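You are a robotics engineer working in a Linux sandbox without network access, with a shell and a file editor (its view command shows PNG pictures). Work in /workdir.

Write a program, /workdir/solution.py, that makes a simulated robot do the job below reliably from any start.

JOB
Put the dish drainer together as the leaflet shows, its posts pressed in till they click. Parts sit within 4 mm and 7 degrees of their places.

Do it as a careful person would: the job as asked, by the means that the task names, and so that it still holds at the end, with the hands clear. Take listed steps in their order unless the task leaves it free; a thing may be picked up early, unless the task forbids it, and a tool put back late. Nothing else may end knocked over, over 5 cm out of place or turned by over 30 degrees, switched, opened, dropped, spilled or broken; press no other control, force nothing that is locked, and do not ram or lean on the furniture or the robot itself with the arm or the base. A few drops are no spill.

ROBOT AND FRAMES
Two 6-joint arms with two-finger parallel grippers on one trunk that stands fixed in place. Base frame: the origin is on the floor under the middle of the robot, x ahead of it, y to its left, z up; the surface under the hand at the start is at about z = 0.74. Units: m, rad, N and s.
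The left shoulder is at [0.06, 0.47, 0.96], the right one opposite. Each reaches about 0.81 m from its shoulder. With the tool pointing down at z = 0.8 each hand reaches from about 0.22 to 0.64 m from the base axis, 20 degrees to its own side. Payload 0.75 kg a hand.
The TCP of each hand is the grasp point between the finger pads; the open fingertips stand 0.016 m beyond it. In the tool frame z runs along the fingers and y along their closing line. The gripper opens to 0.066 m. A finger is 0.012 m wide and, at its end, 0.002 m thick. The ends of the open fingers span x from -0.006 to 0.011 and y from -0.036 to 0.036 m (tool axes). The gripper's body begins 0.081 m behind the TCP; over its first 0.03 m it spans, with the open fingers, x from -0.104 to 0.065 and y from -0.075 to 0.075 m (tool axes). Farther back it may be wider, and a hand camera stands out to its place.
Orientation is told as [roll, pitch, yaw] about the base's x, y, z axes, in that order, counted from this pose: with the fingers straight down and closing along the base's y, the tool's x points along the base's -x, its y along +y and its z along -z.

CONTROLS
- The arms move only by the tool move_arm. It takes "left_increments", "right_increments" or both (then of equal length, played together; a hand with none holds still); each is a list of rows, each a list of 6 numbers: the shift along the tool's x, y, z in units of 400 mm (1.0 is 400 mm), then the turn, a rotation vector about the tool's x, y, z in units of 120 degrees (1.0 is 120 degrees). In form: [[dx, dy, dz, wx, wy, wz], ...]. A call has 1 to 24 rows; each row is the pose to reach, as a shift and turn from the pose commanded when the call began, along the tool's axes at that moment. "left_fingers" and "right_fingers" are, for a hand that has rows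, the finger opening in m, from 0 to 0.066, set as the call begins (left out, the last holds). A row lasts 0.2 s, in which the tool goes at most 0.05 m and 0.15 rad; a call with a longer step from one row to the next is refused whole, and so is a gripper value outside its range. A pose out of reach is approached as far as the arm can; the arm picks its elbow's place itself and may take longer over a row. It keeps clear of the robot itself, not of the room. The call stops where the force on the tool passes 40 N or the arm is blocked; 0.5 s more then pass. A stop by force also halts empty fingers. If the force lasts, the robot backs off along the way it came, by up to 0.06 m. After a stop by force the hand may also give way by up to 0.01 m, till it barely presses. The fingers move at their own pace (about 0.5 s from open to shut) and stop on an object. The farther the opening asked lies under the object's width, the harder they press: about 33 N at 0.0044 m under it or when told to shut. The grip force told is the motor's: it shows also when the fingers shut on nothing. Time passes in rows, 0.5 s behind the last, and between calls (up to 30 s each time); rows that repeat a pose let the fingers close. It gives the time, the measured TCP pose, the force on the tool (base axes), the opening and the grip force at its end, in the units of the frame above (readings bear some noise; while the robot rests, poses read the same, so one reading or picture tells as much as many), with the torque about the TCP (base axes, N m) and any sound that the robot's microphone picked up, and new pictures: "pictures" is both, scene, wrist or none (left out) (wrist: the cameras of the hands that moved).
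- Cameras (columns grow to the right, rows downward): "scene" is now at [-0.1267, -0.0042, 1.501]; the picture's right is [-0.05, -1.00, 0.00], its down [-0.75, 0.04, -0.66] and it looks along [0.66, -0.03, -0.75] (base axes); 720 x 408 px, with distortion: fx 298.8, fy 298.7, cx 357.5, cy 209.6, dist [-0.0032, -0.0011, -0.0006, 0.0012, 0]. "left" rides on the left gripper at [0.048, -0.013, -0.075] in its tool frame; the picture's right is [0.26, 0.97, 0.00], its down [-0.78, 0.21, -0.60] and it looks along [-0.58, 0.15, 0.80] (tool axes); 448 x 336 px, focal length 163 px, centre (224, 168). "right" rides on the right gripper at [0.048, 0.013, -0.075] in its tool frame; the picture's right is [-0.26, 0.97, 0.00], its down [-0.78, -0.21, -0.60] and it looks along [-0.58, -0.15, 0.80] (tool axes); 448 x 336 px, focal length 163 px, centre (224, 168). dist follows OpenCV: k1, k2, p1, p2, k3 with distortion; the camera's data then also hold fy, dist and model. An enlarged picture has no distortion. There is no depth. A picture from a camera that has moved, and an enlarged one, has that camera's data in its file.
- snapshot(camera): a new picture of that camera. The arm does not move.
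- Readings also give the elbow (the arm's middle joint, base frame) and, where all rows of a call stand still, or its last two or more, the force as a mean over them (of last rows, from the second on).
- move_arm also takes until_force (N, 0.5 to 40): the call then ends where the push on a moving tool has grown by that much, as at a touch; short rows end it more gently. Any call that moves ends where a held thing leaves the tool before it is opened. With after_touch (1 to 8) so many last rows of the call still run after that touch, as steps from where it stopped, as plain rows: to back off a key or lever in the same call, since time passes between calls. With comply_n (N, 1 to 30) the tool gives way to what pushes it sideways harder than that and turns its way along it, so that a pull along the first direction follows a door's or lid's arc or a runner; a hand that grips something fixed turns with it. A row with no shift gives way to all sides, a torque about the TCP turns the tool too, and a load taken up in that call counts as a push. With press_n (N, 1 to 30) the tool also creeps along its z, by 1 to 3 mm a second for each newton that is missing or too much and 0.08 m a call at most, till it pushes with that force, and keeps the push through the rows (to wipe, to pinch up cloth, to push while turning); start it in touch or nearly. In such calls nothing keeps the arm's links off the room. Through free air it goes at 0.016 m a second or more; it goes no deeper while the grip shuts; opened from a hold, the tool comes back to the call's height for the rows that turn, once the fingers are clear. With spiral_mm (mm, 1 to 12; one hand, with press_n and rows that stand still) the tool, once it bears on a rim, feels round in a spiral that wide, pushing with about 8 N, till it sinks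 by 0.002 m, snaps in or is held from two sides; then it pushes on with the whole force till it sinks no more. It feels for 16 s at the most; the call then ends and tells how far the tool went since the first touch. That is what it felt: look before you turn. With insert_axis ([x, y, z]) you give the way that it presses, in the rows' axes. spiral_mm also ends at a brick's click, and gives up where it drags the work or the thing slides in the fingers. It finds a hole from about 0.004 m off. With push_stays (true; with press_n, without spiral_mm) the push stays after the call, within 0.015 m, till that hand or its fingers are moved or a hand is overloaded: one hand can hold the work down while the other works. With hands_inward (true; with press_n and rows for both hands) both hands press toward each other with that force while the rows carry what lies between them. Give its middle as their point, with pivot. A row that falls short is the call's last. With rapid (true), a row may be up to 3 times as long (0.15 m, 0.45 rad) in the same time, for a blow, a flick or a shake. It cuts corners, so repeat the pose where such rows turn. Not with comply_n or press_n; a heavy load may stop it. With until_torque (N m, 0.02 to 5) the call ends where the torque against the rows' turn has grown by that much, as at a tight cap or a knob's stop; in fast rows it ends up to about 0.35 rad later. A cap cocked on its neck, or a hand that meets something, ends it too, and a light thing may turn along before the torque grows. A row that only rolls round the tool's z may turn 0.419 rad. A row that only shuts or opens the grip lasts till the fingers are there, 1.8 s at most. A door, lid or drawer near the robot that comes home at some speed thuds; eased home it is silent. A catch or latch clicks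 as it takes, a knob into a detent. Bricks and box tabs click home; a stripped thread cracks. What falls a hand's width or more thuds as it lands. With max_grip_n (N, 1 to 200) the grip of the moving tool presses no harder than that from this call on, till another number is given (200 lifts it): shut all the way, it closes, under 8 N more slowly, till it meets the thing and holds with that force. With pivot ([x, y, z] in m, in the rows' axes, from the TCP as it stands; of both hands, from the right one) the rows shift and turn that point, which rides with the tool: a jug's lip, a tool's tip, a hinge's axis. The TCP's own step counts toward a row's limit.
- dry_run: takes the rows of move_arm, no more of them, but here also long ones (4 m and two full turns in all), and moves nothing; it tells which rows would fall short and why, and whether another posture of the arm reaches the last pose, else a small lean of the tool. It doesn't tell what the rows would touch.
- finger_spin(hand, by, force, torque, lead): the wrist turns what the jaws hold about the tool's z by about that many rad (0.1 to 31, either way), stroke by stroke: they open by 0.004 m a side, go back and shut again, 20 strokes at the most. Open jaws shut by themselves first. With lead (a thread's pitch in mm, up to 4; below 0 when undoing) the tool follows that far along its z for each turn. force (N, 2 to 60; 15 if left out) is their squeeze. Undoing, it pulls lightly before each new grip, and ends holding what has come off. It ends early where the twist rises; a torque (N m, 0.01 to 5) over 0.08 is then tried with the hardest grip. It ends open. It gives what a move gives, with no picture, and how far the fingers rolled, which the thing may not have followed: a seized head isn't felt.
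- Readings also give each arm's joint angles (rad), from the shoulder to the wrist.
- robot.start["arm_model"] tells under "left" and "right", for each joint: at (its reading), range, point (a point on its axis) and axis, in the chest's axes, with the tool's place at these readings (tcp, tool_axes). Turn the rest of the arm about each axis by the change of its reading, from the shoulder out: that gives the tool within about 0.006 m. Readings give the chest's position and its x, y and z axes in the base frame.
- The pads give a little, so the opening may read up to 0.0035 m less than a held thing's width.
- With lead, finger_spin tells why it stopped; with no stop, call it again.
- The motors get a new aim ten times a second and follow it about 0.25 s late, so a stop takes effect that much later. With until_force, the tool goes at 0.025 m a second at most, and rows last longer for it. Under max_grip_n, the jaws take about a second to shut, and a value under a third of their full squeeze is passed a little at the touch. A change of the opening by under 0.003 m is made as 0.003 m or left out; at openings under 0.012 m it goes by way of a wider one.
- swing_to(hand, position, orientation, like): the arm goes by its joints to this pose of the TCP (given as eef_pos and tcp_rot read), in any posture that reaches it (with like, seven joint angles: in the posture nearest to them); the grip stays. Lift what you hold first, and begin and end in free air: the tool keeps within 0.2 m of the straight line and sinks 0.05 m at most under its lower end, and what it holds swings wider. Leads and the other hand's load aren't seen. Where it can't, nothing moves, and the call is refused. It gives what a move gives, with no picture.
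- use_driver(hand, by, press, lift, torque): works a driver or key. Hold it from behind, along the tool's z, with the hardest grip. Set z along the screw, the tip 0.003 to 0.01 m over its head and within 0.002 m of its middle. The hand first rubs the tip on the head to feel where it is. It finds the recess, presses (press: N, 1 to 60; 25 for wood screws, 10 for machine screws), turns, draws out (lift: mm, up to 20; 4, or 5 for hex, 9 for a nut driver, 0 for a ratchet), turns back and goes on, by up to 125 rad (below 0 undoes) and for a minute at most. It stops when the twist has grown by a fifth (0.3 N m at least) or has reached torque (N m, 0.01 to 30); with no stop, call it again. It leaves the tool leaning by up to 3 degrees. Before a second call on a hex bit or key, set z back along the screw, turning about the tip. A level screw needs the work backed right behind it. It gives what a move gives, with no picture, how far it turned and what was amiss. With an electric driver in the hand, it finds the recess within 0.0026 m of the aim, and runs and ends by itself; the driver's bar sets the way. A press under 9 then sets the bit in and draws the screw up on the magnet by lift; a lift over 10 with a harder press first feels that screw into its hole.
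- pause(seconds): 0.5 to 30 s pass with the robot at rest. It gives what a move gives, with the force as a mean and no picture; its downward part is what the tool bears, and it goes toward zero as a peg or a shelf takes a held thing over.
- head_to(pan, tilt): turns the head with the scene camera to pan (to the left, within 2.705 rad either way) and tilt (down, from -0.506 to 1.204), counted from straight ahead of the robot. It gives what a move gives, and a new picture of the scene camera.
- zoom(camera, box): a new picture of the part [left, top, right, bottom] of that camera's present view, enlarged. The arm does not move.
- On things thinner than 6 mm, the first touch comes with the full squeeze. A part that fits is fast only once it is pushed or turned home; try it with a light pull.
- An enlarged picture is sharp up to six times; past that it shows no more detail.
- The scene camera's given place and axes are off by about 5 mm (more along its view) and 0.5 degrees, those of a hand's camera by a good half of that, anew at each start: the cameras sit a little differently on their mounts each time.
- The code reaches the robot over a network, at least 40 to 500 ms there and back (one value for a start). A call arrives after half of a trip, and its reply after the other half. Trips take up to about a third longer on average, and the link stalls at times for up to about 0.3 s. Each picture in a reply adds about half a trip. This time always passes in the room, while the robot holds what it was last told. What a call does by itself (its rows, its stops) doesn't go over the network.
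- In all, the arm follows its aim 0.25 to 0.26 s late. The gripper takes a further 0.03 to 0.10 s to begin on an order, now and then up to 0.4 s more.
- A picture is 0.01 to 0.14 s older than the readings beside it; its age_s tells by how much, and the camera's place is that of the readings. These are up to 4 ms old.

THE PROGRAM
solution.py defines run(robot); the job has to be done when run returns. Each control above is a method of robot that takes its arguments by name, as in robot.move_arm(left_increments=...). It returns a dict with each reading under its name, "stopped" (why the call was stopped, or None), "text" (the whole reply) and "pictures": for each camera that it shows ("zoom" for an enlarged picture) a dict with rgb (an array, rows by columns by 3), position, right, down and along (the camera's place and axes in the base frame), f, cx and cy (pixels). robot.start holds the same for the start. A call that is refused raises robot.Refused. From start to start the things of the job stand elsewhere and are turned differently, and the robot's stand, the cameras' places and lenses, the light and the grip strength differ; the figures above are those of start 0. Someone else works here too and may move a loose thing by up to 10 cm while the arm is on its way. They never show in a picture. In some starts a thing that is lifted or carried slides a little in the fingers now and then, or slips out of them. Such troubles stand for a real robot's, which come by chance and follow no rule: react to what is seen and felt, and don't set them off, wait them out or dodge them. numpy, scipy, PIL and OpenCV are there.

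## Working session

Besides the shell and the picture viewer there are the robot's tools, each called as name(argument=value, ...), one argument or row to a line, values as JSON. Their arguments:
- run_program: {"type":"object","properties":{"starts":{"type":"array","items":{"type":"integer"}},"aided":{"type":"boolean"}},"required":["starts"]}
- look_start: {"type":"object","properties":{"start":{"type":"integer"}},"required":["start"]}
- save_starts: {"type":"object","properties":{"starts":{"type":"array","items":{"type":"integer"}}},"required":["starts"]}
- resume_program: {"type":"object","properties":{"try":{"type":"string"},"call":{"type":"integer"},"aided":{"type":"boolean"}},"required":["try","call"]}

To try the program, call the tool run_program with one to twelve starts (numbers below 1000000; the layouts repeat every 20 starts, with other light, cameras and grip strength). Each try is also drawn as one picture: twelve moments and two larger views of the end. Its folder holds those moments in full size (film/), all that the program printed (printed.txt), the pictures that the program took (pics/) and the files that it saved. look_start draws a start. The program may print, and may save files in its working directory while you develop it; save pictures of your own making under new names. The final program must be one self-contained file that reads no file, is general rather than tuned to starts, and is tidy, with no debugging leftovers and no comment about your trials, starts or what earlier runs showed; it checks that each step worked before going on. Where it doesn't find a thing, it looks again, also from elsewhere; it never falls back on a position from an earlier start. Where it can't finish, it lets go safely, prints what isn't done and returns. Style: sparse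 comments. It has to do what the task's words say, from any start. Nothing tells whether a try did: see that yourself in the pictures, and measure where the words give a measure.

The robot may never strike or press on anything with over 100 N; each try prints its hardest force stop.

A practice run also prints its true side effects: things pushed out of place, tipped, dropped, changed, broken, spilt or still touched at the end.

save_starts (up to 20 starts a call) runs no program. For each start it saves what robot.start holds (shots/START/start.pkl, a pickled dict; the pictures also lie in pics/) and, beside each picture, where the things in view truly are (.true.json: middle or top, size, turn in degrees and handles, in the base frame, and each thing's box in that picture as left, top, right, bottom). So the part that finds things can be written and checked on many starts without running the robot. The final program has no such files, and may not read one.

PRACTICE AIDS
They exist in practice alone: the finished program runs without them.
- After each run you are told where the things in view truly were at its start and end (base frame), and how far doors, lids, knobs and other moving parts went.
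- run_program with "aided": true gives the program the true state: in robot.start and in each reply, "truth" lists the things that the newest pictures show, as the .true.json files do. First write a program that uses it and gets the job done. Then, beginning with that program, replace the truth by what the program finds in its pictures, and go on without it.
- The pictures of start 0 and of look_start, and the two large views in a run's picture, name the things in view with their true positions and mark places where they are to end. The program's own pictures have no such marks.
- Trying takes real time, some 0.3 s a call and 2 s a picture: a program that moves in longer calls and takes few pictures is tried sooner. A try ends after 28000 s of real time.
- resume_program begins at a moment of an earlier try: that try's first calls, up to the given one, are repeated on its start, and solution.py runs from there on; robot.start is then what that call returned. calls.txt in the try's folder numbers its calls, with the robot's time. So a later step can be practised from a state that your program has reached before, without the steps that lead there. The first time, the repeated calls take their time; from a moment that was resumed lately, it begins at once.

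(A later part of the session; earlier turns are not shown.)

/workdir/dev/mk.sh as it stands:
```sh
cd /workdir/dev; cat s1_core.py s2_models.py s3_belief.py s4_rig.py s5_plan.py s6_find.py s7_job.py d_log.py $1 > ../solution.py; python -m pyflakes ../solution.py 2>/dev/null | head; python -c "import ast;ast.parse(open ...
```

```bash
cd /workdir/dev; cat s7_job.py
```

```text
# ---------------------------------------------------------------- handling parts

class Handler(Finder):
    def views_of(self, arm, near, wide):
        return [self.zoom(arm.name, near, 0.012), self.zoom("scene", wide)]

    def grip_play(self, part, shift_mm, turn_deg):
        """A covariance for a held part that moves about the pads, by amounts along the tool's axes."""
        L = np.eye(6)
        L[:3, 3:] = np.cross(np.eye(3), self.foot(part) - part.grasp.pad).T
        return L @ np.diag(spread_of(shift_mm, turn_deg) ** 2) @ L.T

    def foot(self, part):
        return self.belief.value[part.name][:3, 3]

    def tool_for(self, part, seat, turn, height):
        return self.seat_pose(seat) @ frame(height * EZ) @ turn @ inv(self.belief.value[part.name])

    def standing(self, part, seat):
        """How far the part is off the seat: sideways at its foot, in height, and in tilt."""
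        D = inv(self.seat_pose(seat)) @ self.where(part)
        ends = part.shape.hull[part.shape.hull[:, 2] < 4 * MM] if part.shape.folds < 4 else np.zeros((1, 3))
        side = min(norm((apply(D, ends) - apply(turn, ends))[:, :2]).max() for turn in part.shape.turns)
        return side, D[2, 3], tilt_of(D)

    def sits(self, part, seat, height=0.004):
        return (np.array(self.standing(part, seat)) < (0.004, height, 6.5 * DEG)).all()

    def level(self, host):
        """A seated host that a part has tipped falls back."""
        if host and host.seat:
            T = self.belief.value[host.name]
            self.belief.value[host.name] = flat(*T[:2, 3], host.seat.pose[2, 3], yaw_of(T))

    def follow_host(self, views, host):
        if host:
            self.level(host)
            slacks = [self.play(host, (0.5, 0.5, 0.1), (0, 0, 0.2)), self.play(host, (4, 4, 0.1), (0, 0, 2))]
            if host.seat:
                slacks.insert(1, self.play(host, 1, (3, 3, 1), np.zeros(3)))
            if not self.observe(views, host, *slacks):
                raise Trouble("the %s has been moved" % host.name, host)

    def approach(self, arm, part, grasp, hold):
        """Hovers before the part and measures it; False if it stands elsewhere than planned."""
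        planned, host = self.hull(part), part.holder
        hover = along(self.where(part) @ hold, -BACK)
        self.travel(arm, hover, 0.066 if Room(self, arm).clearance(hover, 0.066) > 0.012 else max(grasp.opening, 0.03), beside=part)
        views = self.views_of(arm, planned, np.vstack([planned, self.hull(host)]) if host else planned)
        self.follow_host(views[1:], host)
        if not self.observe(views, part, self.play(part, 1, 1), self.play(part, 5, 5)):
            raise Trouble("the %s is not where it was" % part.name, part)
        return norm(self.hull(part) - planned).max() < 0.012

    def withdraw(self, arm, grasp):
        self.relax(arm)
        self.grip(arm, grasp.opening, 3)
        self.anchor(arm)
        self.glide(arm, along(arm.pose, -BACK), grasp.pad, 0.02, 0.006)

    def take_hold(self, arm, part, grasp, hold):
        T, pad = self.where(part) @ hold, frame(grasp.pad)
        self.grip(arm, grasp.opening, 2)
        if self.glide(arm, along(T, -0.025), grasp.pad) or norm(arm.force) < 12:
            self.glide(arm, T, grasp.pad, 0.009, 0.002)
        miss = arm.miss(T, grasp.pad)
        if norm(miss[:3]) < 5 * MM:
            self.grip(arm, 0.0, 5)
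        note("  grip %.1f" % (arm.width / MM), miss[:3] / MM, miss[3:] / DEG)  # DEV
        if not max(grasp.width - 4.5 * MM, 0.8 * MM) < arm.width < grasp.width + 3 * MM:
            self.withdraw(arm, grasp)
            raise Trouble("the hand did not get hold of the %s" % part.name, part)
        off = untwist(inv(arm.pose @ pad) @ T @ pad) * (1, 0, 1, 0, 1, 0)
        self.put(part, arm.pose @ pad @ twist(off) @ inv(hold @ pad), np.zeros(6), arm)
        part.grasp = grasp
        self.belief.loosen(part.name, self.grip_play(part, (1.2, 0.5, 1.2), 2.0))

    def release(self, part, seat):
        """Lets go of a part that is borne by the seat."""
        arm = part.holder
        self.put(part, self.seated(part, seat) if self.sits(part, seat, 0.008) else self.where(part), spread_of(1.5, 1.5), seat.host)
        part.seat = seat if seat.host else None
        self.withdraw(arm, part.grasp)
        if not self.confirm(part, arm) or (part.seat and not self.sits(part, seat, 0.008)):
            raise Trouble("the %s is not seen in its place" % part.name, part)
        note("PLACED", part.name, np.array(self.standing(part, seat)) / (MM, MM, DEG))  # DEV

    def comes_along(self, arm, seat):
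        """Whether the seat's host has been lifted off the table."""
        host, saved, before = seat.host, self.belief.snapshot(), self.seat_pose(seat)
        views = self.views_of(arm, apply(before, corners(mm(-70, -70, 0), mm(70, 70, 25))), self.hull(host))
        seen = self.observe(views, host, self.play(host, (2, 2, 6), (2, 2, 1), seat.pose[:3, 3]))
        moved = gap(before, self.seat_pose(seat))
        note("  host moved", moved[:3] / MM, moved[3:] / DEG)  # DEV
        self.belief.restore(saved)
        return not seen or moved[2] > 4.5 * MM

    def draw_out(self, part):
        """Lifts the part out of its seat in short steps, and puts it back if it binds there."""
        arm, seat, foot = part.holder, part.seat, self.foot(part)
        self.relax(arm)
        start, axis = arm.pose, self.seat_pose(seat)[:3, 2]
        drag, checks = 5.5, [0.012, seat.depth + 0.006]
        for _ in range(20 + int(seat.depth / 0.002)):
            miss = arm.miss(start, foot)
            height = -miss[:3] @ axis
            note("  draw h %.1f" % (height / MM), miss[:2] / MM, miss[3:] / DEG, arm.force, arm.lead * 1e3)  # DEV
            if height > checks[0] or (-arm.force[2] > drag and height > 0.005):
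                if self.comes_along(arm, seat):
                    break
                drag, checks = max(drag, 1 - arm.force[2]), [h for h in checks if h > height]
                if not checks:
                    part.seat = None
                    return
            wish = 0.6 * miss
            wish[:3] += axis * (0.6 * height + 0.004)
            if self.nudge(arm, arm.step_for(wish, foot), 2):
                break
        self.sink(arm, start, foot)
        self.release(part, seat)
        raise Trouble("the %s binds in its seat" % part.name, part)

    def look_at_seat(self, part, seat):
        arm = part.holder
        near = np.vstack([self.hull(part), apply(self.seat_pose(seat), corners(mm(-45, -55, 15), mm(45, 55, 15)))])
        views = self.views_of(arm, near, near) + [self.zoom(self.other(arm).name, near)]
        self.follow_host(views, seat.host)
        if not self.observe(views, part, self.grip_play(part, (0.5, 0.2, 0.5), 1.0), self.grip_play(part, (4, 0.5, 4), (5, 8, 5)),
                            self.grip_play(part, (6, 0.5, 6), (12, 20, 8))):
            raise Trouble("the %s is not seen in the hand" % part.name, part)
        note("  standing", np.array(self.standing(part, seat)) / (MM, MM, DEG))  # DEV

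    def examine(self, part):
        """Finds how a held part lies in the fingers, trying its turns about their closing line."""
        arm, held, pad = part.holder, self.belief.value[part.name], frame(part.grasp.pad)
        around = apply(arm.pose, part.grasp.pad + corners(-0.08 * np.ones(3), 0.08 * np.ones(3)))
        views, fits = self.views_of(arm, around, around), []
        for lean in np.arange(-80, 81, 20) * DEG:
            self.belief.value[part.name] = pad @ twist(np.r_[0, 0, 0, lean * EY]) @ inv(pad) @ held
            fit = self.match(views, part, self.grip_play(part, (6, 0.5, 6), (6, 9, 6)), 3000)
            fits.append((fit.support * (fit.count > 20) - 0.03 * abs(lean), self.belief.value[part.name], fit))
        note("  examine", ["%.2f" % f[0] for f in fits])  # DEV
        support, self.belief.value[part.name], fit = max(fits, key=lambda f: f[0])
        if support < part.shape.trust:
            self.belief.value[part.name] = held
            raise Trouble("the %s is not seen in the hand" % part.name, part)
        fit.accept()

    def feed(self, part, seat, turn):
        """Lowers the part onto its seat's mouth, steering its foot; True once it has sunk in."""
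        arm, borne = part.holder, 0
        span = 0.0 if part.shape.folds > 2 else norm(part.shape.feet[:, :2]).max()
        steer = spread_of(0.3, (4, 4, 0.3 * MM / max(span, 0.003) / DEG))
        for k in range(30):
            foot = self.foot(part)
            miss = arm.miss(self.tool_for(part, seat, turn, seat.depth), foot)
            over, off, bears = -miss[2], norm(miss[:2]) + span * abs(miss[5]), arm.force[2] > 4.5
            note("  feed over %.1f off %.1f" % (over / MM, off / MM), miss[:2] / MM, miss[3:] / DEG, arm.force, arm.lead * 1e3)  # DEV
            if over < -0.0045:
                return True
            borne += bears
            if borne > 9:
                break
            if bears and borne == 3:
                self.look_at_seat(part, seat)
                continue
            step = (1.0 if bears else 0.45) * arm.step_for(miss * (1, 1, 0, 1, 1, 1), foot, steer * (1, 1, 20, 1, 1, 1), (2e-3, 1e-5, 1e-5, 0.02, 0.02, 0.02))
            if not bears and (over < 0 or off < 1.2 * MM + 0.25 * over + 0.1 * MM * k):
                step += arm.step_for(np.r_[-1.5 * MM * EZ, 0, 0, 0], foot)
            if self.nudge(arm, step, 2):
                break
        return False

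    def sink(self, arm, T, point, short=-0.003):
        """Lowers the tool's `point` till it is borne, which should be with the tool at T, or is only `short` above."""
        self.relax(arm)
        for _ in range(int(norm(arm.miss(T, point)[:3]) / 0.005) + 8):
            miss = arm.miss(T, point)
            note("  sink h %.1f" % (-miss[2] / MM), miss[:2] / MM, miss[3:] / DEG, arm.force)  # DEV
            if arm.force[2] > (4.5 if -miss[2] < 0.004 else 9) or -miss[2] < short:
                break
            wish = 0.4 * miss
            wish[2] = np.clip(0.6 * miss[2], -0.008, -0.002)
            if self.nudge(arm, arm.step_for(wish, point), 2):
                break

    def press(self, arm, point, clicks):
        """Pushes the tool's `point` straight down till a further click is heard or the fingers slide."""
        top = start = apply(arm.pose, point)
        for _ in range(16):
            here = apply(arm.pose, point)
            note("  press", (here - top) / MM, arm.force, arm.lead * 1e3)  # DEV
            if self.clicks > clicks or arm.force[2] > 33 or start[2] - here[2] > 0.004 or norm(here - top) > 0.008:
                break
            if arm.force[2] < 4:
                start = here
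            sideways = 0.4 * arm.force[:2] * (arm.force[2] > 4) - 600 * (here - top)[:2]
            if self.push(arm, point, np.r_[sideways, -4]):
                break
        return self.clicks > clicks

    def insert(self, part, seat, turn, click):
        """Puts the held part into the seat; a post is pressed home if `click`, and else left loose."""
        arm, clicks = part.holder, self.clicks
        self.travel(arm, self.tool_for(part, seat, turn, seat.depth + 0.018), beside=seat.host)
        for _ in range(4):
            self.look_at_seat(part, seat)
            T = self.tool_for(part, seat, turn, seat.depth + 0.008)
            if norm(gap(arm.pose, T)[3:]) > 10 * DEG:
                raise Trouble("the %s has turned in the fingers" % part.name)
            self.glide(arm, T, self.foot(part), 0.008, 0.002)
            if not seat.depth:
                break
            if self.feed(part, seat, turn):
                self.look_at_seat(part, seat)
                if self.sits(part, seat, seat.depth - 0.003):
                    break
            self.relax(arm)
            self.glide(arm, raised(arm.pose, 0.014), self.foot(part))
        else:
            raise Trouble("the %s does not go in" % part.name, part)
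        self.level(seat.host)
        seated = self.tool_for(part, seat, turn, 0.0)
        if click:
            self.sink(arm, seated, self.foot(part), 0.002)
            self.press(arm, self.foot(part), clicks)
        elif part.shape.pokes:
            self.glide(arm, raised(seated, 0.005), self.foot(part), 0.003, 0.002)
        else:
            self.sink(arm, seated, self.foot(part))
        part.clicked = self.clicks > clicks
        self.release(part, seat)

    def poke(self, post):
        """Presses a post that stands loose in its socket home from above."""
        access = Access(self, post, self.where(post), 0.01, post.shape.pokes)
        cost, f, s, arm = min((self.easiest(arm, access) + (arm,) for arm in self.arms.values()), key=lambda o: o[0])
        note("POKE", post.name, arm.name, cost, f)  # DEV
        if np.isinf(cost):
            raise Trouble("no hand reaches the head of the %s" % post.name)
        grasp, hold, clicks = access.grasps[f], access.holds[f, s], self.clicks
        self.park(self.other(arm))
        if self.approach(arm, post, grasp, hold):
            T = self.where(post) @ hold
            self.grip(arm, grasp.opening, 5)
            self.glide(arm, raised(T, 0.007), grasp.pad, 0.012, 0.0015)
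            self.sink(arm, T, grasp.pad)
            post.clicked = self.press(arm, grasp.pad, clicks)
            self.relax(arm)
            self.glide(arm, along(raised(arm.pose, 0.01), -0.03), grasp.pad, 0.015, 0.006)


# ---------------------------------------------------------------- the job

class Job(Handler):
    def __init__(self, robot):
        super().__init__(robot)
        self.base = self.add("base", Base())
        self.hoop_board, self.post_board = self.add("hoop board", HoopBoard()), self.add("post board", PostBoard())
        self.cup, self.dish = self.add("cutlery cup", Cup()), self.add("sponge dish", Dish())
        self.racks = {}
        hoops = self.stock("hoop", Hoop(), [Seat(self.hoop_board, *p, 10, 26) for p in HoopBoard.HOOPS])
        dividers = self.stock("divider", Divider(), [Seat(self.post_board, *p, 10, 17) for p in PostBoard.DIVIDERS])
        posts = self.stock("post", Post(), [Seat(self.post_board, *p, 12, 16) for p in PostBoard.POSTS])
        self.steps = [
            (hoops, [Seat(self.base, *p, Base.FLOOR, 18) for p in Base.HOOPS]),
            ([self.dish], [Seat(self.base, *Base.PEGS, Base.FLOOR, 12)]),
            ([self.cup], [Seat(self.base, *Base.WELL, Base.FLOOR, 14)]),
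            (dividers, [Seat(self.cup, 0, y, 4, 76) for y in Cup.SLOTS]),
            (posts, [Seat(self.base, *p, 11, 13) for p in Base.POSTS])]
        self.places = {part: seats for parts, seats in self.steps for part in parts}

    def add(self, name, shape):
        thing = Thing(name, shape)
        self.belief.put(name, np.eye(4), np.zeros(6))
        self.things.append(thing)
        return thing

    def stock(self, name, shape, seats):
        parts = [self.add("%s %d" % (name, k + 1), shape) for k in range(len(seats))]
        for part, seat in zip(parts, seats):
            part.holder, part.seat, self.racks[part] = seat.host, seat, seats
            self.belief.put(part.name, seat.pose, spread_of((0.7, 0.7, 0.3), 1.0))
        return parts

    def survey(self):
        arms = list(self.arms.values())
        for arm in arms:
            self.anchor(arm)
        self.send({arm: arm.rows(self.joint_line(arm, arm.q, arm.joints(self.parking(arm))[0])) for arm in arms}, width=0.066)
        self.scene = View(self.take(self.robot.head_to(pan=0.0, tilt=0.95))["pictures"]["scene"])
        views = self.overview()
        for thing in (self.base, self.cup, self.post_board, self.dish, self.hoop_board):
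            self.locate(thing, views)
        if not self.base.known:
            self.search(self.base)
        self.fence()
        for arm in arms:
            self.calibrate(arm)
            self.park(arm)

    def fence(self):
        """Keeps the hands off the wall on the left and off the leaflet behind the base."""
        left = self.arms["left"]
        if self.hoop_board.known:
            left.wall = max(left.wall, self.hull(self.hoop_board)[:, 1].max() + 0.07)
        far, y = self.hull(self.base)[:, 0].max() + 0.015, self.where(self.base)[1, 3]
        self.keep_out = [solid([(far + d + 0.42 * z, y + s, TABLE + z) for d in (0, 0.3) for s in (-0.2, 0.35) for z in (0, 0.28)])]

    def calibrate(self, arm):
        """Learns the arm's joint offsets from pictures of the base taken in different postures."""
        self.calibrate_fingers(arm)
        for k, (yaw, lean, side) in enumerate(((0, 0, 0), (-60, 25, 0), (60, 20, -50), (0, 25, 40))):
            base = self.where(self.base)
            way = base[:3, 3] - arm.chain.shoulder
            out = np.arctan2(way[1], way[0])
            tip = out + side * DEG * arm.out
            R = rot(lean * DEG * np.array([np.sin(tip), -np.cos(tip), 0])) @ rot((out + yaw * DEG * arm.out) * EZ) @ DOWN
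            gaze = R @ unit((-0.33, 0, 1))
            height = 0.19 if k == 0 else 0.15
            T = frame(base[:3, 3] + gaze * (height + 0.05) / gaze[2] - R @ arm.mount[:3, 3], R)
            T[2, 3] = TABLE + height
            while np.isinf(arm.comfort(T)[1]) and norm(T[:2, 3] - arm.chain.shoulder[:2]) > 0.3:
                T[:2, 3] -= 0.01 * unit(T[:2, 3] - arm.chain.shoulder[:2])
            while Room(self, arm).clearance(T, 0.066) < 0.035 and T[2, 3] < 1.0:
                T = raised(T, 0.01)
            if np.isfinite(arm.comfort(T)[1]):
                self.travel(arm, T, margin=0.035)
                self.observe([self.zoom(arm.name, self.hull(self.base))], self.base, self.play(self.base, (0.2, 0.2, 0), 0))

    def park(self, arm):
        """Takes the hand aside, to where its camera sees the base from the side."""
        x, y, z = self.where(self.base)[:3, 3]
        T = self.aimed(arm, np.array([min(x - 0.08, 0.38), np.clip(y + arm.out * 0.36, -0.42, 0.42), 1.03]), np.array([x, y, z + 0.03]))
        self.go(arm, self.parking(arm) if T is None else T)

    def vacant(self, part, seats):
        return [s for s in seats if not any(t.seat is s for t in self.things if t is not part)]

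    def done(self, part):
        return part.known and part.seat in self.places[part] and (part.clicked if part.shape.pokes else self.sits(part, part.seat))

    def table_spots(self, part):
        """Bare places on the table near the middle, where the part fits upright."""
        view, room = self.zoom("scene", corners((0.15, -0.3, TABLE), (0.65, 0.3, TABLE))), Room(self, None, [part])
        shoulders = np.array([arm.chain.shoulder for arm in self.arms.values()])
        low, high = part.shape.hull.min(0), part.shape.hull.max(0)
        patch = np.array([(x, y, 0) for x in np.linspace(low[0] - 0.01, high[0] + 0.01, 7) for y in np.linspace(low[1] - 0.01, high[1] + 0.01, 9)])

        def colours(P):
            uv = view.project(P)
            shown = view.inside(uv) & ~hidden(view.pose[:3, 3], P - 0.004 * EX, [Trunk.plate])
            return view.logs()[tuple(uv[shown].astype(int).T[::-1])]
        bare = np.median(colours(apply(self.where(self.base), frame_edges(176, 121, 0)[:, :3])), 0)
        spots = []
        for x, y in sorted(np.mgrid[0.21:0.6:0.015, -0.3:0.3:0.03].reshape(2, -1).T, key=lambda p: norm(shoulders[:, :2] - p).max()):
            for yaw in np.arange(0, np.pi, np.pi / 4):
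                P = apply(flat(x, y, TABLE, yaw), patch)
                tint = colours(P) - bare
                plain = len(tint) > 0.8 * len(P) and tint.mean(1).min() > -0.55 and np.ptp(tint, axis=1).max() < 0.25
                if plain and distance(P, room.flats) > 0.002 and all(norm(s.pose[:2, 3] - (x, y)) > 0.04 or yaw_of(s.pose) != yaw for s in spots):
                    spots.append(Seat(None, x / MM, y / MM, TABLE / MM, 0, yaw))
            if len(spots) > 11:
                break
        return spots

    def stages(self, part):
        """Where the part can stand for a while."""
        if part not in self.racks:
            return self.table_spots(part)
        return self.vacant(part, self.racks[part] + (self.places[part] if part.shape.pokes else []))

    def stops(self, part, seat):
        """The seat, then the places where the part can stand on its way there, each with the cost of going on."""
        yield seat, 0.0
        target = self.access(part, seat)
        for stage in self.stages(part):
            if stage not in (seat, part.seat):
                between = self.access(part, stage)
                onward = min(self.direct(arm, part.shape, between, target)[0] for arm in self.arms.values())
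                if np.isfinite(onward):
                    yield stage, onward + 1.5

    def access(self, part, seat, grasps=None):
        return Access(self, part, self.seat_pose(seat), seat.depth + 0.018, grasps)

    def plan(self, part, seat):
        """The cheapest way to pick the part up for the seat: (cost, grasp index, turn, arm)."""
        source = Access(self, part, self.where(part), part.seat.depth + 0.012 if part.seat else 0.02)
        best = (np.inf,)
        for stop, onward in self.stops(part, seat):
            target = self.access(part, stop)
            for arm in self.arms.values():
                cost, f, s = self.direct(arm, part.shape, source, target)
                if cost + onward < best[0]:
                    best = cost + onward, f, s, arm
            if best[0] < 2.5:
                break
        return best

    def fetch(self, parts, seat):
        for part in parts:
            cost, *choice = self.plan(part, seat)
            if choice:
                break
        else:
            raise Trouble("no hand can bring the %s to its place" % part.name)
        (f, s, arm), shape, clicks = choice, part.shape, self.clicks
        grasp = shape.grasps[f]
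        hold = shape.turns[s] @ grasp.pose
        note("FETCH", part.name, arm.name, "%.2f lean %.0f" % (cost, np.arccos(-(self.where(part) @ hold)[2, 2]) / DEG), grasp.pose[:3, 3] / MM)  # DEV
        self.park(self.other(arm))
        if not self.approach(arm, part, grasp, hold) or self.done(part):
            return
        try:
            self.take_hold(arm, part, grasp, hold)
            if shape.pokes and self.clicks > clicks:
                part.clicked = True
                return self.release(part, part.seat)
            if part.seat:
                self.draw_out(part)
        except Trouble:
            self.rating(arm, shape)[f] += 0.5
            raise
        self.glide(arm, raised(arm.pose, 0.012), self.foot(part), 0.012, 0.004)

    def choose(self, part, stops):
        """The cheapest of the stops for the part as it is held, and the turn of the part there."""
        grasp, best = copy.copy(part.grasp), (np.inf,)
        grasp.pose, grasp.cost = inv(self.belief.value[part.name]), 0.0
        for stop, onward in stops:
            cost, _, s = self.easiest(part.holder, self.access(part, stop, [grasp]))
            if cost + onward < best[0]:
                best = cost + onward, stop, part.shape.turns[s]
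            if best[0] < 2.5:
                break
        note("DELIVER", part.name, "%.2f" % best[0], best[1:] and best[1] in self.places[part])  # DEV
        if np.isinf(best[0]):
            raise Trouble("the %s cannot be brought to its place" % part.name, part)
        return best[1:]

    def deliver(self, part, seat):
        """Puts the held part into the seat, or somewhere to be gripped anew."""
        stop, turn = self.choose(part, self.stops(part, seat))
        self.park(self.other(part.holder))
        self.insert(part, stop, turn, click=bool(part.shape.pokes) and stop is seat)

    def put_by(self, part):
        self.insert(part, *self.choose(part, [(stage, 0.0) for stage in self.stages(part)]), click=False)

    def advance(self, parts, seats):
        """One move towards filling the step's farthest open seat."""
        for part in filter(None, map(self.held, self.arms.values())):
            if part not in parts:
                return self.put_by(part)
        source = self.seat_pose(self.racks.get(parts[0], seats)[0])[:3, 3]
        shoulder = min((arm.chain.shoulder for arm in self.arms.values()), key=lambda p: norm(p - source))
        seat = max((s for s in seats if not any(p.seat is s and self.done(p) for p in parts)),
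                   key=lambda s: norm(self.seat_pose(s)[:3, 3] - shoulder))
        todo = sorted((p for p in parts if not self.done(p)),
                      key=lambda p: (not isinstance(p.holder, Arm), p.seat is not seat, norm(self.where(p)[:3, 3] - self.where(self.base)[:3, 3])))
        part = todo[0]
        if isinstance(part.holder, Arm):
            self.deliver(part, seat)
        elif part.shape.pokes and part.seat is seat and self.sits(part, seat, 0.006):
            self.poke(part)
        else:
            self.fetch(todo[:1] if part.seat is seat else todo, seat)

    def recover(self, thing):
        """Finds a thing again: where it was, in a seat nearby, or anywhere on the table."""
        if thing.known and (self.confirm(thing) or self.look_closer(thing)):
            return
        last = self.where(thing)
        for seat in self.vacant(thing, self.racks.get(thing, []) + self.places.get(thing, [])):
            if seat.host.known and norm(self.seat_pose(seat)[:2, 3] - last[:2, 3]) < 0.015:
                self.put(thing, self.seat_pose(seat), spread_of((1, 1, 3), 2), seat.host)
                thing.seat = seat
                if self.confirm(thing) or self.look_closer(thing):
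                    return
        self.put(thing, last, spread_of(5, 5))
        thing.known, thing.clicked, thing.seat = False, False, None
        self.search(thing)
        note("FOUND", thing.name, self.where(thing)[:3, 3], rotvec(self.where(thing)[:3, :3]) / DEG)  # DEV

    def regroup(self, doubted):
        """Takes the hands aside and checks the doubted things and all that stands free."""
        for arm in self.arms.values():
            self.go(arm, self.parking(arm), 0.04)
        for thing in self.things:
            if thing.holder is None or thing in doubted:
                self.examine(thing) if isinstance(thing.holder, Arm) else self.recover(thing)

    def assemble(self):
        if not self.base.known:  # DEV
            self.survey()
        doubted, troubles, most, checked = [t for t in self.things if not t.known], 0, 0, False
        for _ in range(120):
            try:
                if doubted:
                    self.regroup(doubted)
                    doubted = []
                done = [part for part in self.places if self.done(part)]
                if len(done) > most:
                    troubles, most = 0, len(done)
                if len(done) < len(self.places):
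                    checkpoint(self)  # DEV
                    checked = False
                    self.advance(*next(step for step in self.steps if not all(part in done for part in step[0])))
                elif checked:
                    return
                else:
                    doubted, checked = done, True
            except Trouble as trouble:
                note("TROUBLE", trouble)  # DEV
                doubted, troubles = doubted + [trouble.thing], troubles + 1
                if troubles > 6:
                    raise
        raise Trouble("the job takes too many moves")

    def set_down(self, part):
        """Leaves a held part in a free place, or else lowers it till it is borne."""
        arm = part.holder
        try:
            self.put_by(part)
        except Trouble:
            if part.holder is arm:
                self.sink(arm, raised(arm.pose, TABLE - self.hull(part)[:, 2].min()), self.foot(part))
                self.lose(part)
                self.withdraw(arm, part.grasp)

    def stand_down(self):
        for arm in self.arms.values():
            try:
                if self.held(arm):
                    self.set_down(self.held(arm))
                self.go(arm, self.parking(arm), 0.04)
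            except (Trouble, self.robot.Refused) as trouble:
                print("The %s hand stays where it is: %s." % (arm.name, trouble))

    def work(self):
        try:
            self.assemble()
        except (Trouble, self.robot.Refused) as trouble:
            print("Stopped: %s." % trouble)
        self.stand_down()
        left = [part.name for part in self.places if not self.done(part)]
        print("Not done: %s." % ", ".join(left) if left else "The dish drainer is put together.")


def run(robot):
    Job(robot).work()
```

```bash
cd /workdir/dev; sh mk.sh; wc -l ../solution.py; cat off.py; cat b2.py
```

```text
2233 ../solution.py
# offline helpers: exec the program parts into one namespace
import pickle,glob,sys,numpy as np,cv2,time
from u import folder,load,pics,save,tile,draw,indexed
src=''.join(open('/workdir/dev/'+f).read() for f in ('s1_core.py','s2_models.py','s3_belief.py','s4_rig.py','s5_plan.py','s6_find.py','s7_job.py','d_log.py'))
open('/tmp/prog.py','w').write(src); exec(compile(src,'/tmp/prog.py','exec'),globals())
np.set_printoptions(precision=2,suppress=True,linewidth=200)
class Fake:
    def __init__(s,start): s.start=start
def replay(L,upto=None,job=None):
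    """job with the logged belief at each call; views by call index"""
    g=job or Job(Fake(L[0][2])); out={}; by={t.name:t for t in g.things}; by.update(g.arms)
    for i,(n,k,r,v) in enumerate(L):
        if upto is not None and i>upto: break
        if 'left_eef_pos' in r: g.take(r)
        if v:
            g.belief.value.update(v[0])
            for name,(h,kn) in v[1].items(): by[name].holder=by.get(h); by[name].known=kn
        if 'scene' in r.get('pictures',{}): g.scene=View(r['pictures']['scene'])
        for c,p in r.get('pictures',{}).items():
            out[i if i else c]=g.view(k['camera'] if c=='zoom' else c,p)
    return g,out
def overlay(g,view,things,s=2):
    view.pose=g.eye(view.camera); S=[]
    for t in things:
        T=inv(view.pose)@g.where(t); S.append(Sight(view,t.shape.visible,lambda x,T=T:T,g.blockers(view,[t])))
    return draw(S,np.zeros(1),s)
def bright(v,s=1):
    im=v.rgb.astype(float); im=255*(im/np.percentile(im,99.5)).clip(0,1)**0.65
    return cv2.resize(im.astype(np.uint8),None,fx=s,fy=s,interpolation=cv2.INTER_CUBIC)
def gba(fits,keys,iters=4,reach=2,prior=2.):
    for it in range(iters):
        H=np.eye(len(keys))/prior**2; g=np.zeros(len(keys)); back=[]
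        for f in fits:
            f.refine((reach,reach))
            As=[];Bs=[];ds=[];ws=[]
            for s in f.seen():
                A=(s.jacobian(f.x,f.sigma)*s.normal[:,:,None]).sum(1)
                T=s.place(f.x); eye=inv(T)[:3,3]; idx=s.E[:,11].astype(int)
                B=np.zeros((len(A),len(keys)))
                for j,k in enumerate(keys):
                    G[k]+=1e-3; E=s.raw(eye); G[k]-=1e-3
                    B[:,j]=((s.view.pixels(apply(T,E[idx,:3]))-s.uv)*s.normal).sum(1)/1e-3
                d,c=s.offsets(reach); As.append(A);Bs.append(B);ds.append(d);ws.append(c/(1+(d/(.4*reach))**2)**2)
            if not As: continue
            A,B,d,w=np.vstack(As),np.vstack(Bs),np.concatenate(ds),np.concatenate(ws)
            Haa=np.linalg.inv(A.T@(A*w[:,None])+np.eye(A.shape[1])); Hab=A.T@(B*w[:,None])
            back.append((f,Haa@Hab))
            H+=B.T@(B*w[:,None])-Hab.T@Haa@Hab; g+=B.T@(w*d)-Hab.T@Haa@(A.T@(w*d)-f.x/np.where(f.sigma>0,f.sigma,1))
        dz=np.linalg.solve(H,g)
        for f,M in back: f.x=f.x-(M@dz)*f.sigma
        for k,z in zip(keys,dz): G[k]+=z
    sd=np.sqrt(np.diag(np.linalg.inv(H)))
    print(' '.join('%s=%.2f(%.2f)'%(k,G[k],s) for k,s in zip(keys,sd)),'support',np.array([f.support for f in fits]))
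def multi(views,shape,T0,sig,others=(),vs=(0.7,0.25)):
    def vis(eye):
        E=indexed(shape.edges)(eye)
        return E if isinstance(shape,Hoop) else E[~hidden(eye,E[:,:3],shape.solids)]
    S=[]
    for k,v in enumerate(views):
        s=Sight(v,vis,lambda x,k=k,v=v:inv(nudged(v.pose,x[6+6*k:12+6*k]))@nudged(T0,x[:6]),placed(inv(v.pose),list(v.solids)+list(others)))
        s.raw=shape.edges; S.append(s)
    f=Fit(S,np.r_[sig,np.concatenate([spread_of(*vs) if v.camera!='scene' else spread_of(.5,.05) for v in views])])
    f.T=lambda: nudged(T0,f.x[:6])
    return f
def tp(t): return flat(*t['centre'][:2],t['foot_top_z'][0],t['yaw']*DEG)
def at_call(run,idx,_c={}):
    """job (belief as updated after the looks) and view at an absolute call index; handles resumed runs"""
    d=folder(run)
    if _c.get('run')!=run: _c.update(run=run,L=load(run))
    L=_c['L']; f=sorted(glob.glob(d+'/state_*.pkl'),key=lambda s:int(s.split('_')[-1][:-4]))
    o=int(f[0].split('_')[-1][:-4]) if 'arm_model' not in L[0][2] or L[0][2].get('clock',0)>0 else 0
    i=idx-o; g,V=replay([('x',{},{},None)]+L[1:],i,_U(open(f[0],'rb')).load()) if o else replay(L,i)
    j=next((k for k in range(i+1,len(L)) if L[k][0]!='zoom'),len(L)-1); g.belief.value.update(L[j][3][0])
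    g.by={t.name:t for t in g.things}; g.by.update(g.arms)
    for name,(h,kn) in L[j][3][1].items(): g.by[name].holder=g.by.get(h); g.by[name].known=kn
    v=V.get(i)
    if v: v.pose=g.eye(v.camera)
    return g,v
# offline planner check from true layouts
from off import *
import json
import off
def setup(n):
    st=pickle.load(open(f'/workdir/shots/{n}/start.pkl','rb')); j=Job(Fake(st))
    tr={}
    for f in glob.glob(f'/workdir/shots/{n}/pics/*.true.json'):
        d=json.load(open(f)); d=d if isinstance(d,list) else d.get('things',d.get('truth'))
        for t in d: tr[(t['name'],tuple(t['centre']))]=t
    N=lambda s:[t for t in tr.values() if s in t['name']]
    z=np.zeros(6)
    j.put(j.base,tp(N('drainer')[0]),z); j.put(j.cup,tp(N('cutlery')[0]),z); j.put(j.dish,tp(N('sponge')[0]),z)
    h=N('plate hoop'); c=np.mean([t['centre'] for t in h],0); j.put(j.hoop_board,flat(c[0],c[1],.74,h[0]['yaw']*DEG),z)
    d=N('divider'); c=np.mean([t['centre'] for t in d],0); j.put(j.post_board,flat(c[0],c[1],.74,d[0]['yaw']*DEG)@frame(mm(88,47,0)),z)
    for t in j.things: t.known=True
    for a in j.arms.values(): a.q=a.joints(frame(np.array(j.PARK)*(1,a.out,1),DOWN))[0]
    j.fence()
    return j
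out=[]
def lean(T): return np.arccos(-T[2,2])/DEG
class J(Job):
    def follow(s,arm,path,**k):
        arm.q=path[-1]
        if k.get('width') is not None: arm.width=k['width']
    def anchor(s,arm): pass
    def watch(s,t): pass
    def overview(s): s.scene.camera='scene'; return [s.scene]*3
    def zoom(s,*a): s.scene.camera='scene'; return s.scene
    def observe(s,*a,**k): return True
    def take_hold(s,arm,part,g,hold):
        T=s.where(part)@hold; arm.q=arm.joints(T)[0]; arm.width=g.width
        s.put(part,s.where(part),np.zeros(6),arm); part.grasp=g
        out.append(' '+part.name[0]+':'+arm.name[0].upper()+'%.0f'%lean(T)+('w' if g.width<.004 and part in(s.cup,s.dish) else ''))
    def draw_out(s,part):
        arm=part.holder; arm.q=arm.joints(raised(arm.pose,part.seat.depth+.006))[0]; part.seat=None
    def glide(s,arm,T,*a): arm.q=arm.joints(T)[0]; return True
    def sink(s,arm,T,*a): arm.q=arm.joints(T)[0]
    def feed(s,part,seat,turn): part.holder.q=part.holder.joints(s.tool_for(part,seat,turn,seat.depth-.005))[0]; return True
    def grip(s,arm,w,rows=0): arm.width=w
    def press(s,arm,p,c):
        if s.held(arm) and POKE: return False
        if not s.held(arm): out.append('!'+arm.name[0].upper()+'%.0f'%lean(arm.pose))
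        s.clicks+=1; return True
    def release(s,part,seat):
        if seat not in s.places[part] or part.shape.pokes and not part.clicked and not POKE: out.append('>'+(seat.host.name[0] if seat.host else str(seat.pose[:2,3])))
        Job.release(s,part,seat)
def quiet(*a):
    NOTES.append(' '.join(map(str,a)))
    if a[0]=='TROUBLE': out.append(' ?'+str(a[1]))
off.note=quiet
POKE='p' in sys.argv
if __name__=='__main__':
  for n in [int(a) for a in sys.argv[1:] if a.isdigit()]:
    j=setup(n); j.__class__=J; out.clear(); t=time.time()
    try: j.assemble()
    except Trouble as e: out.append(' !!'+str(e))
    print(n,''.join(out),'%.0fs'%(time.time()-t),flush=True)
  if 'v' in sys.argv: print('\n'.join(NOTES))
```

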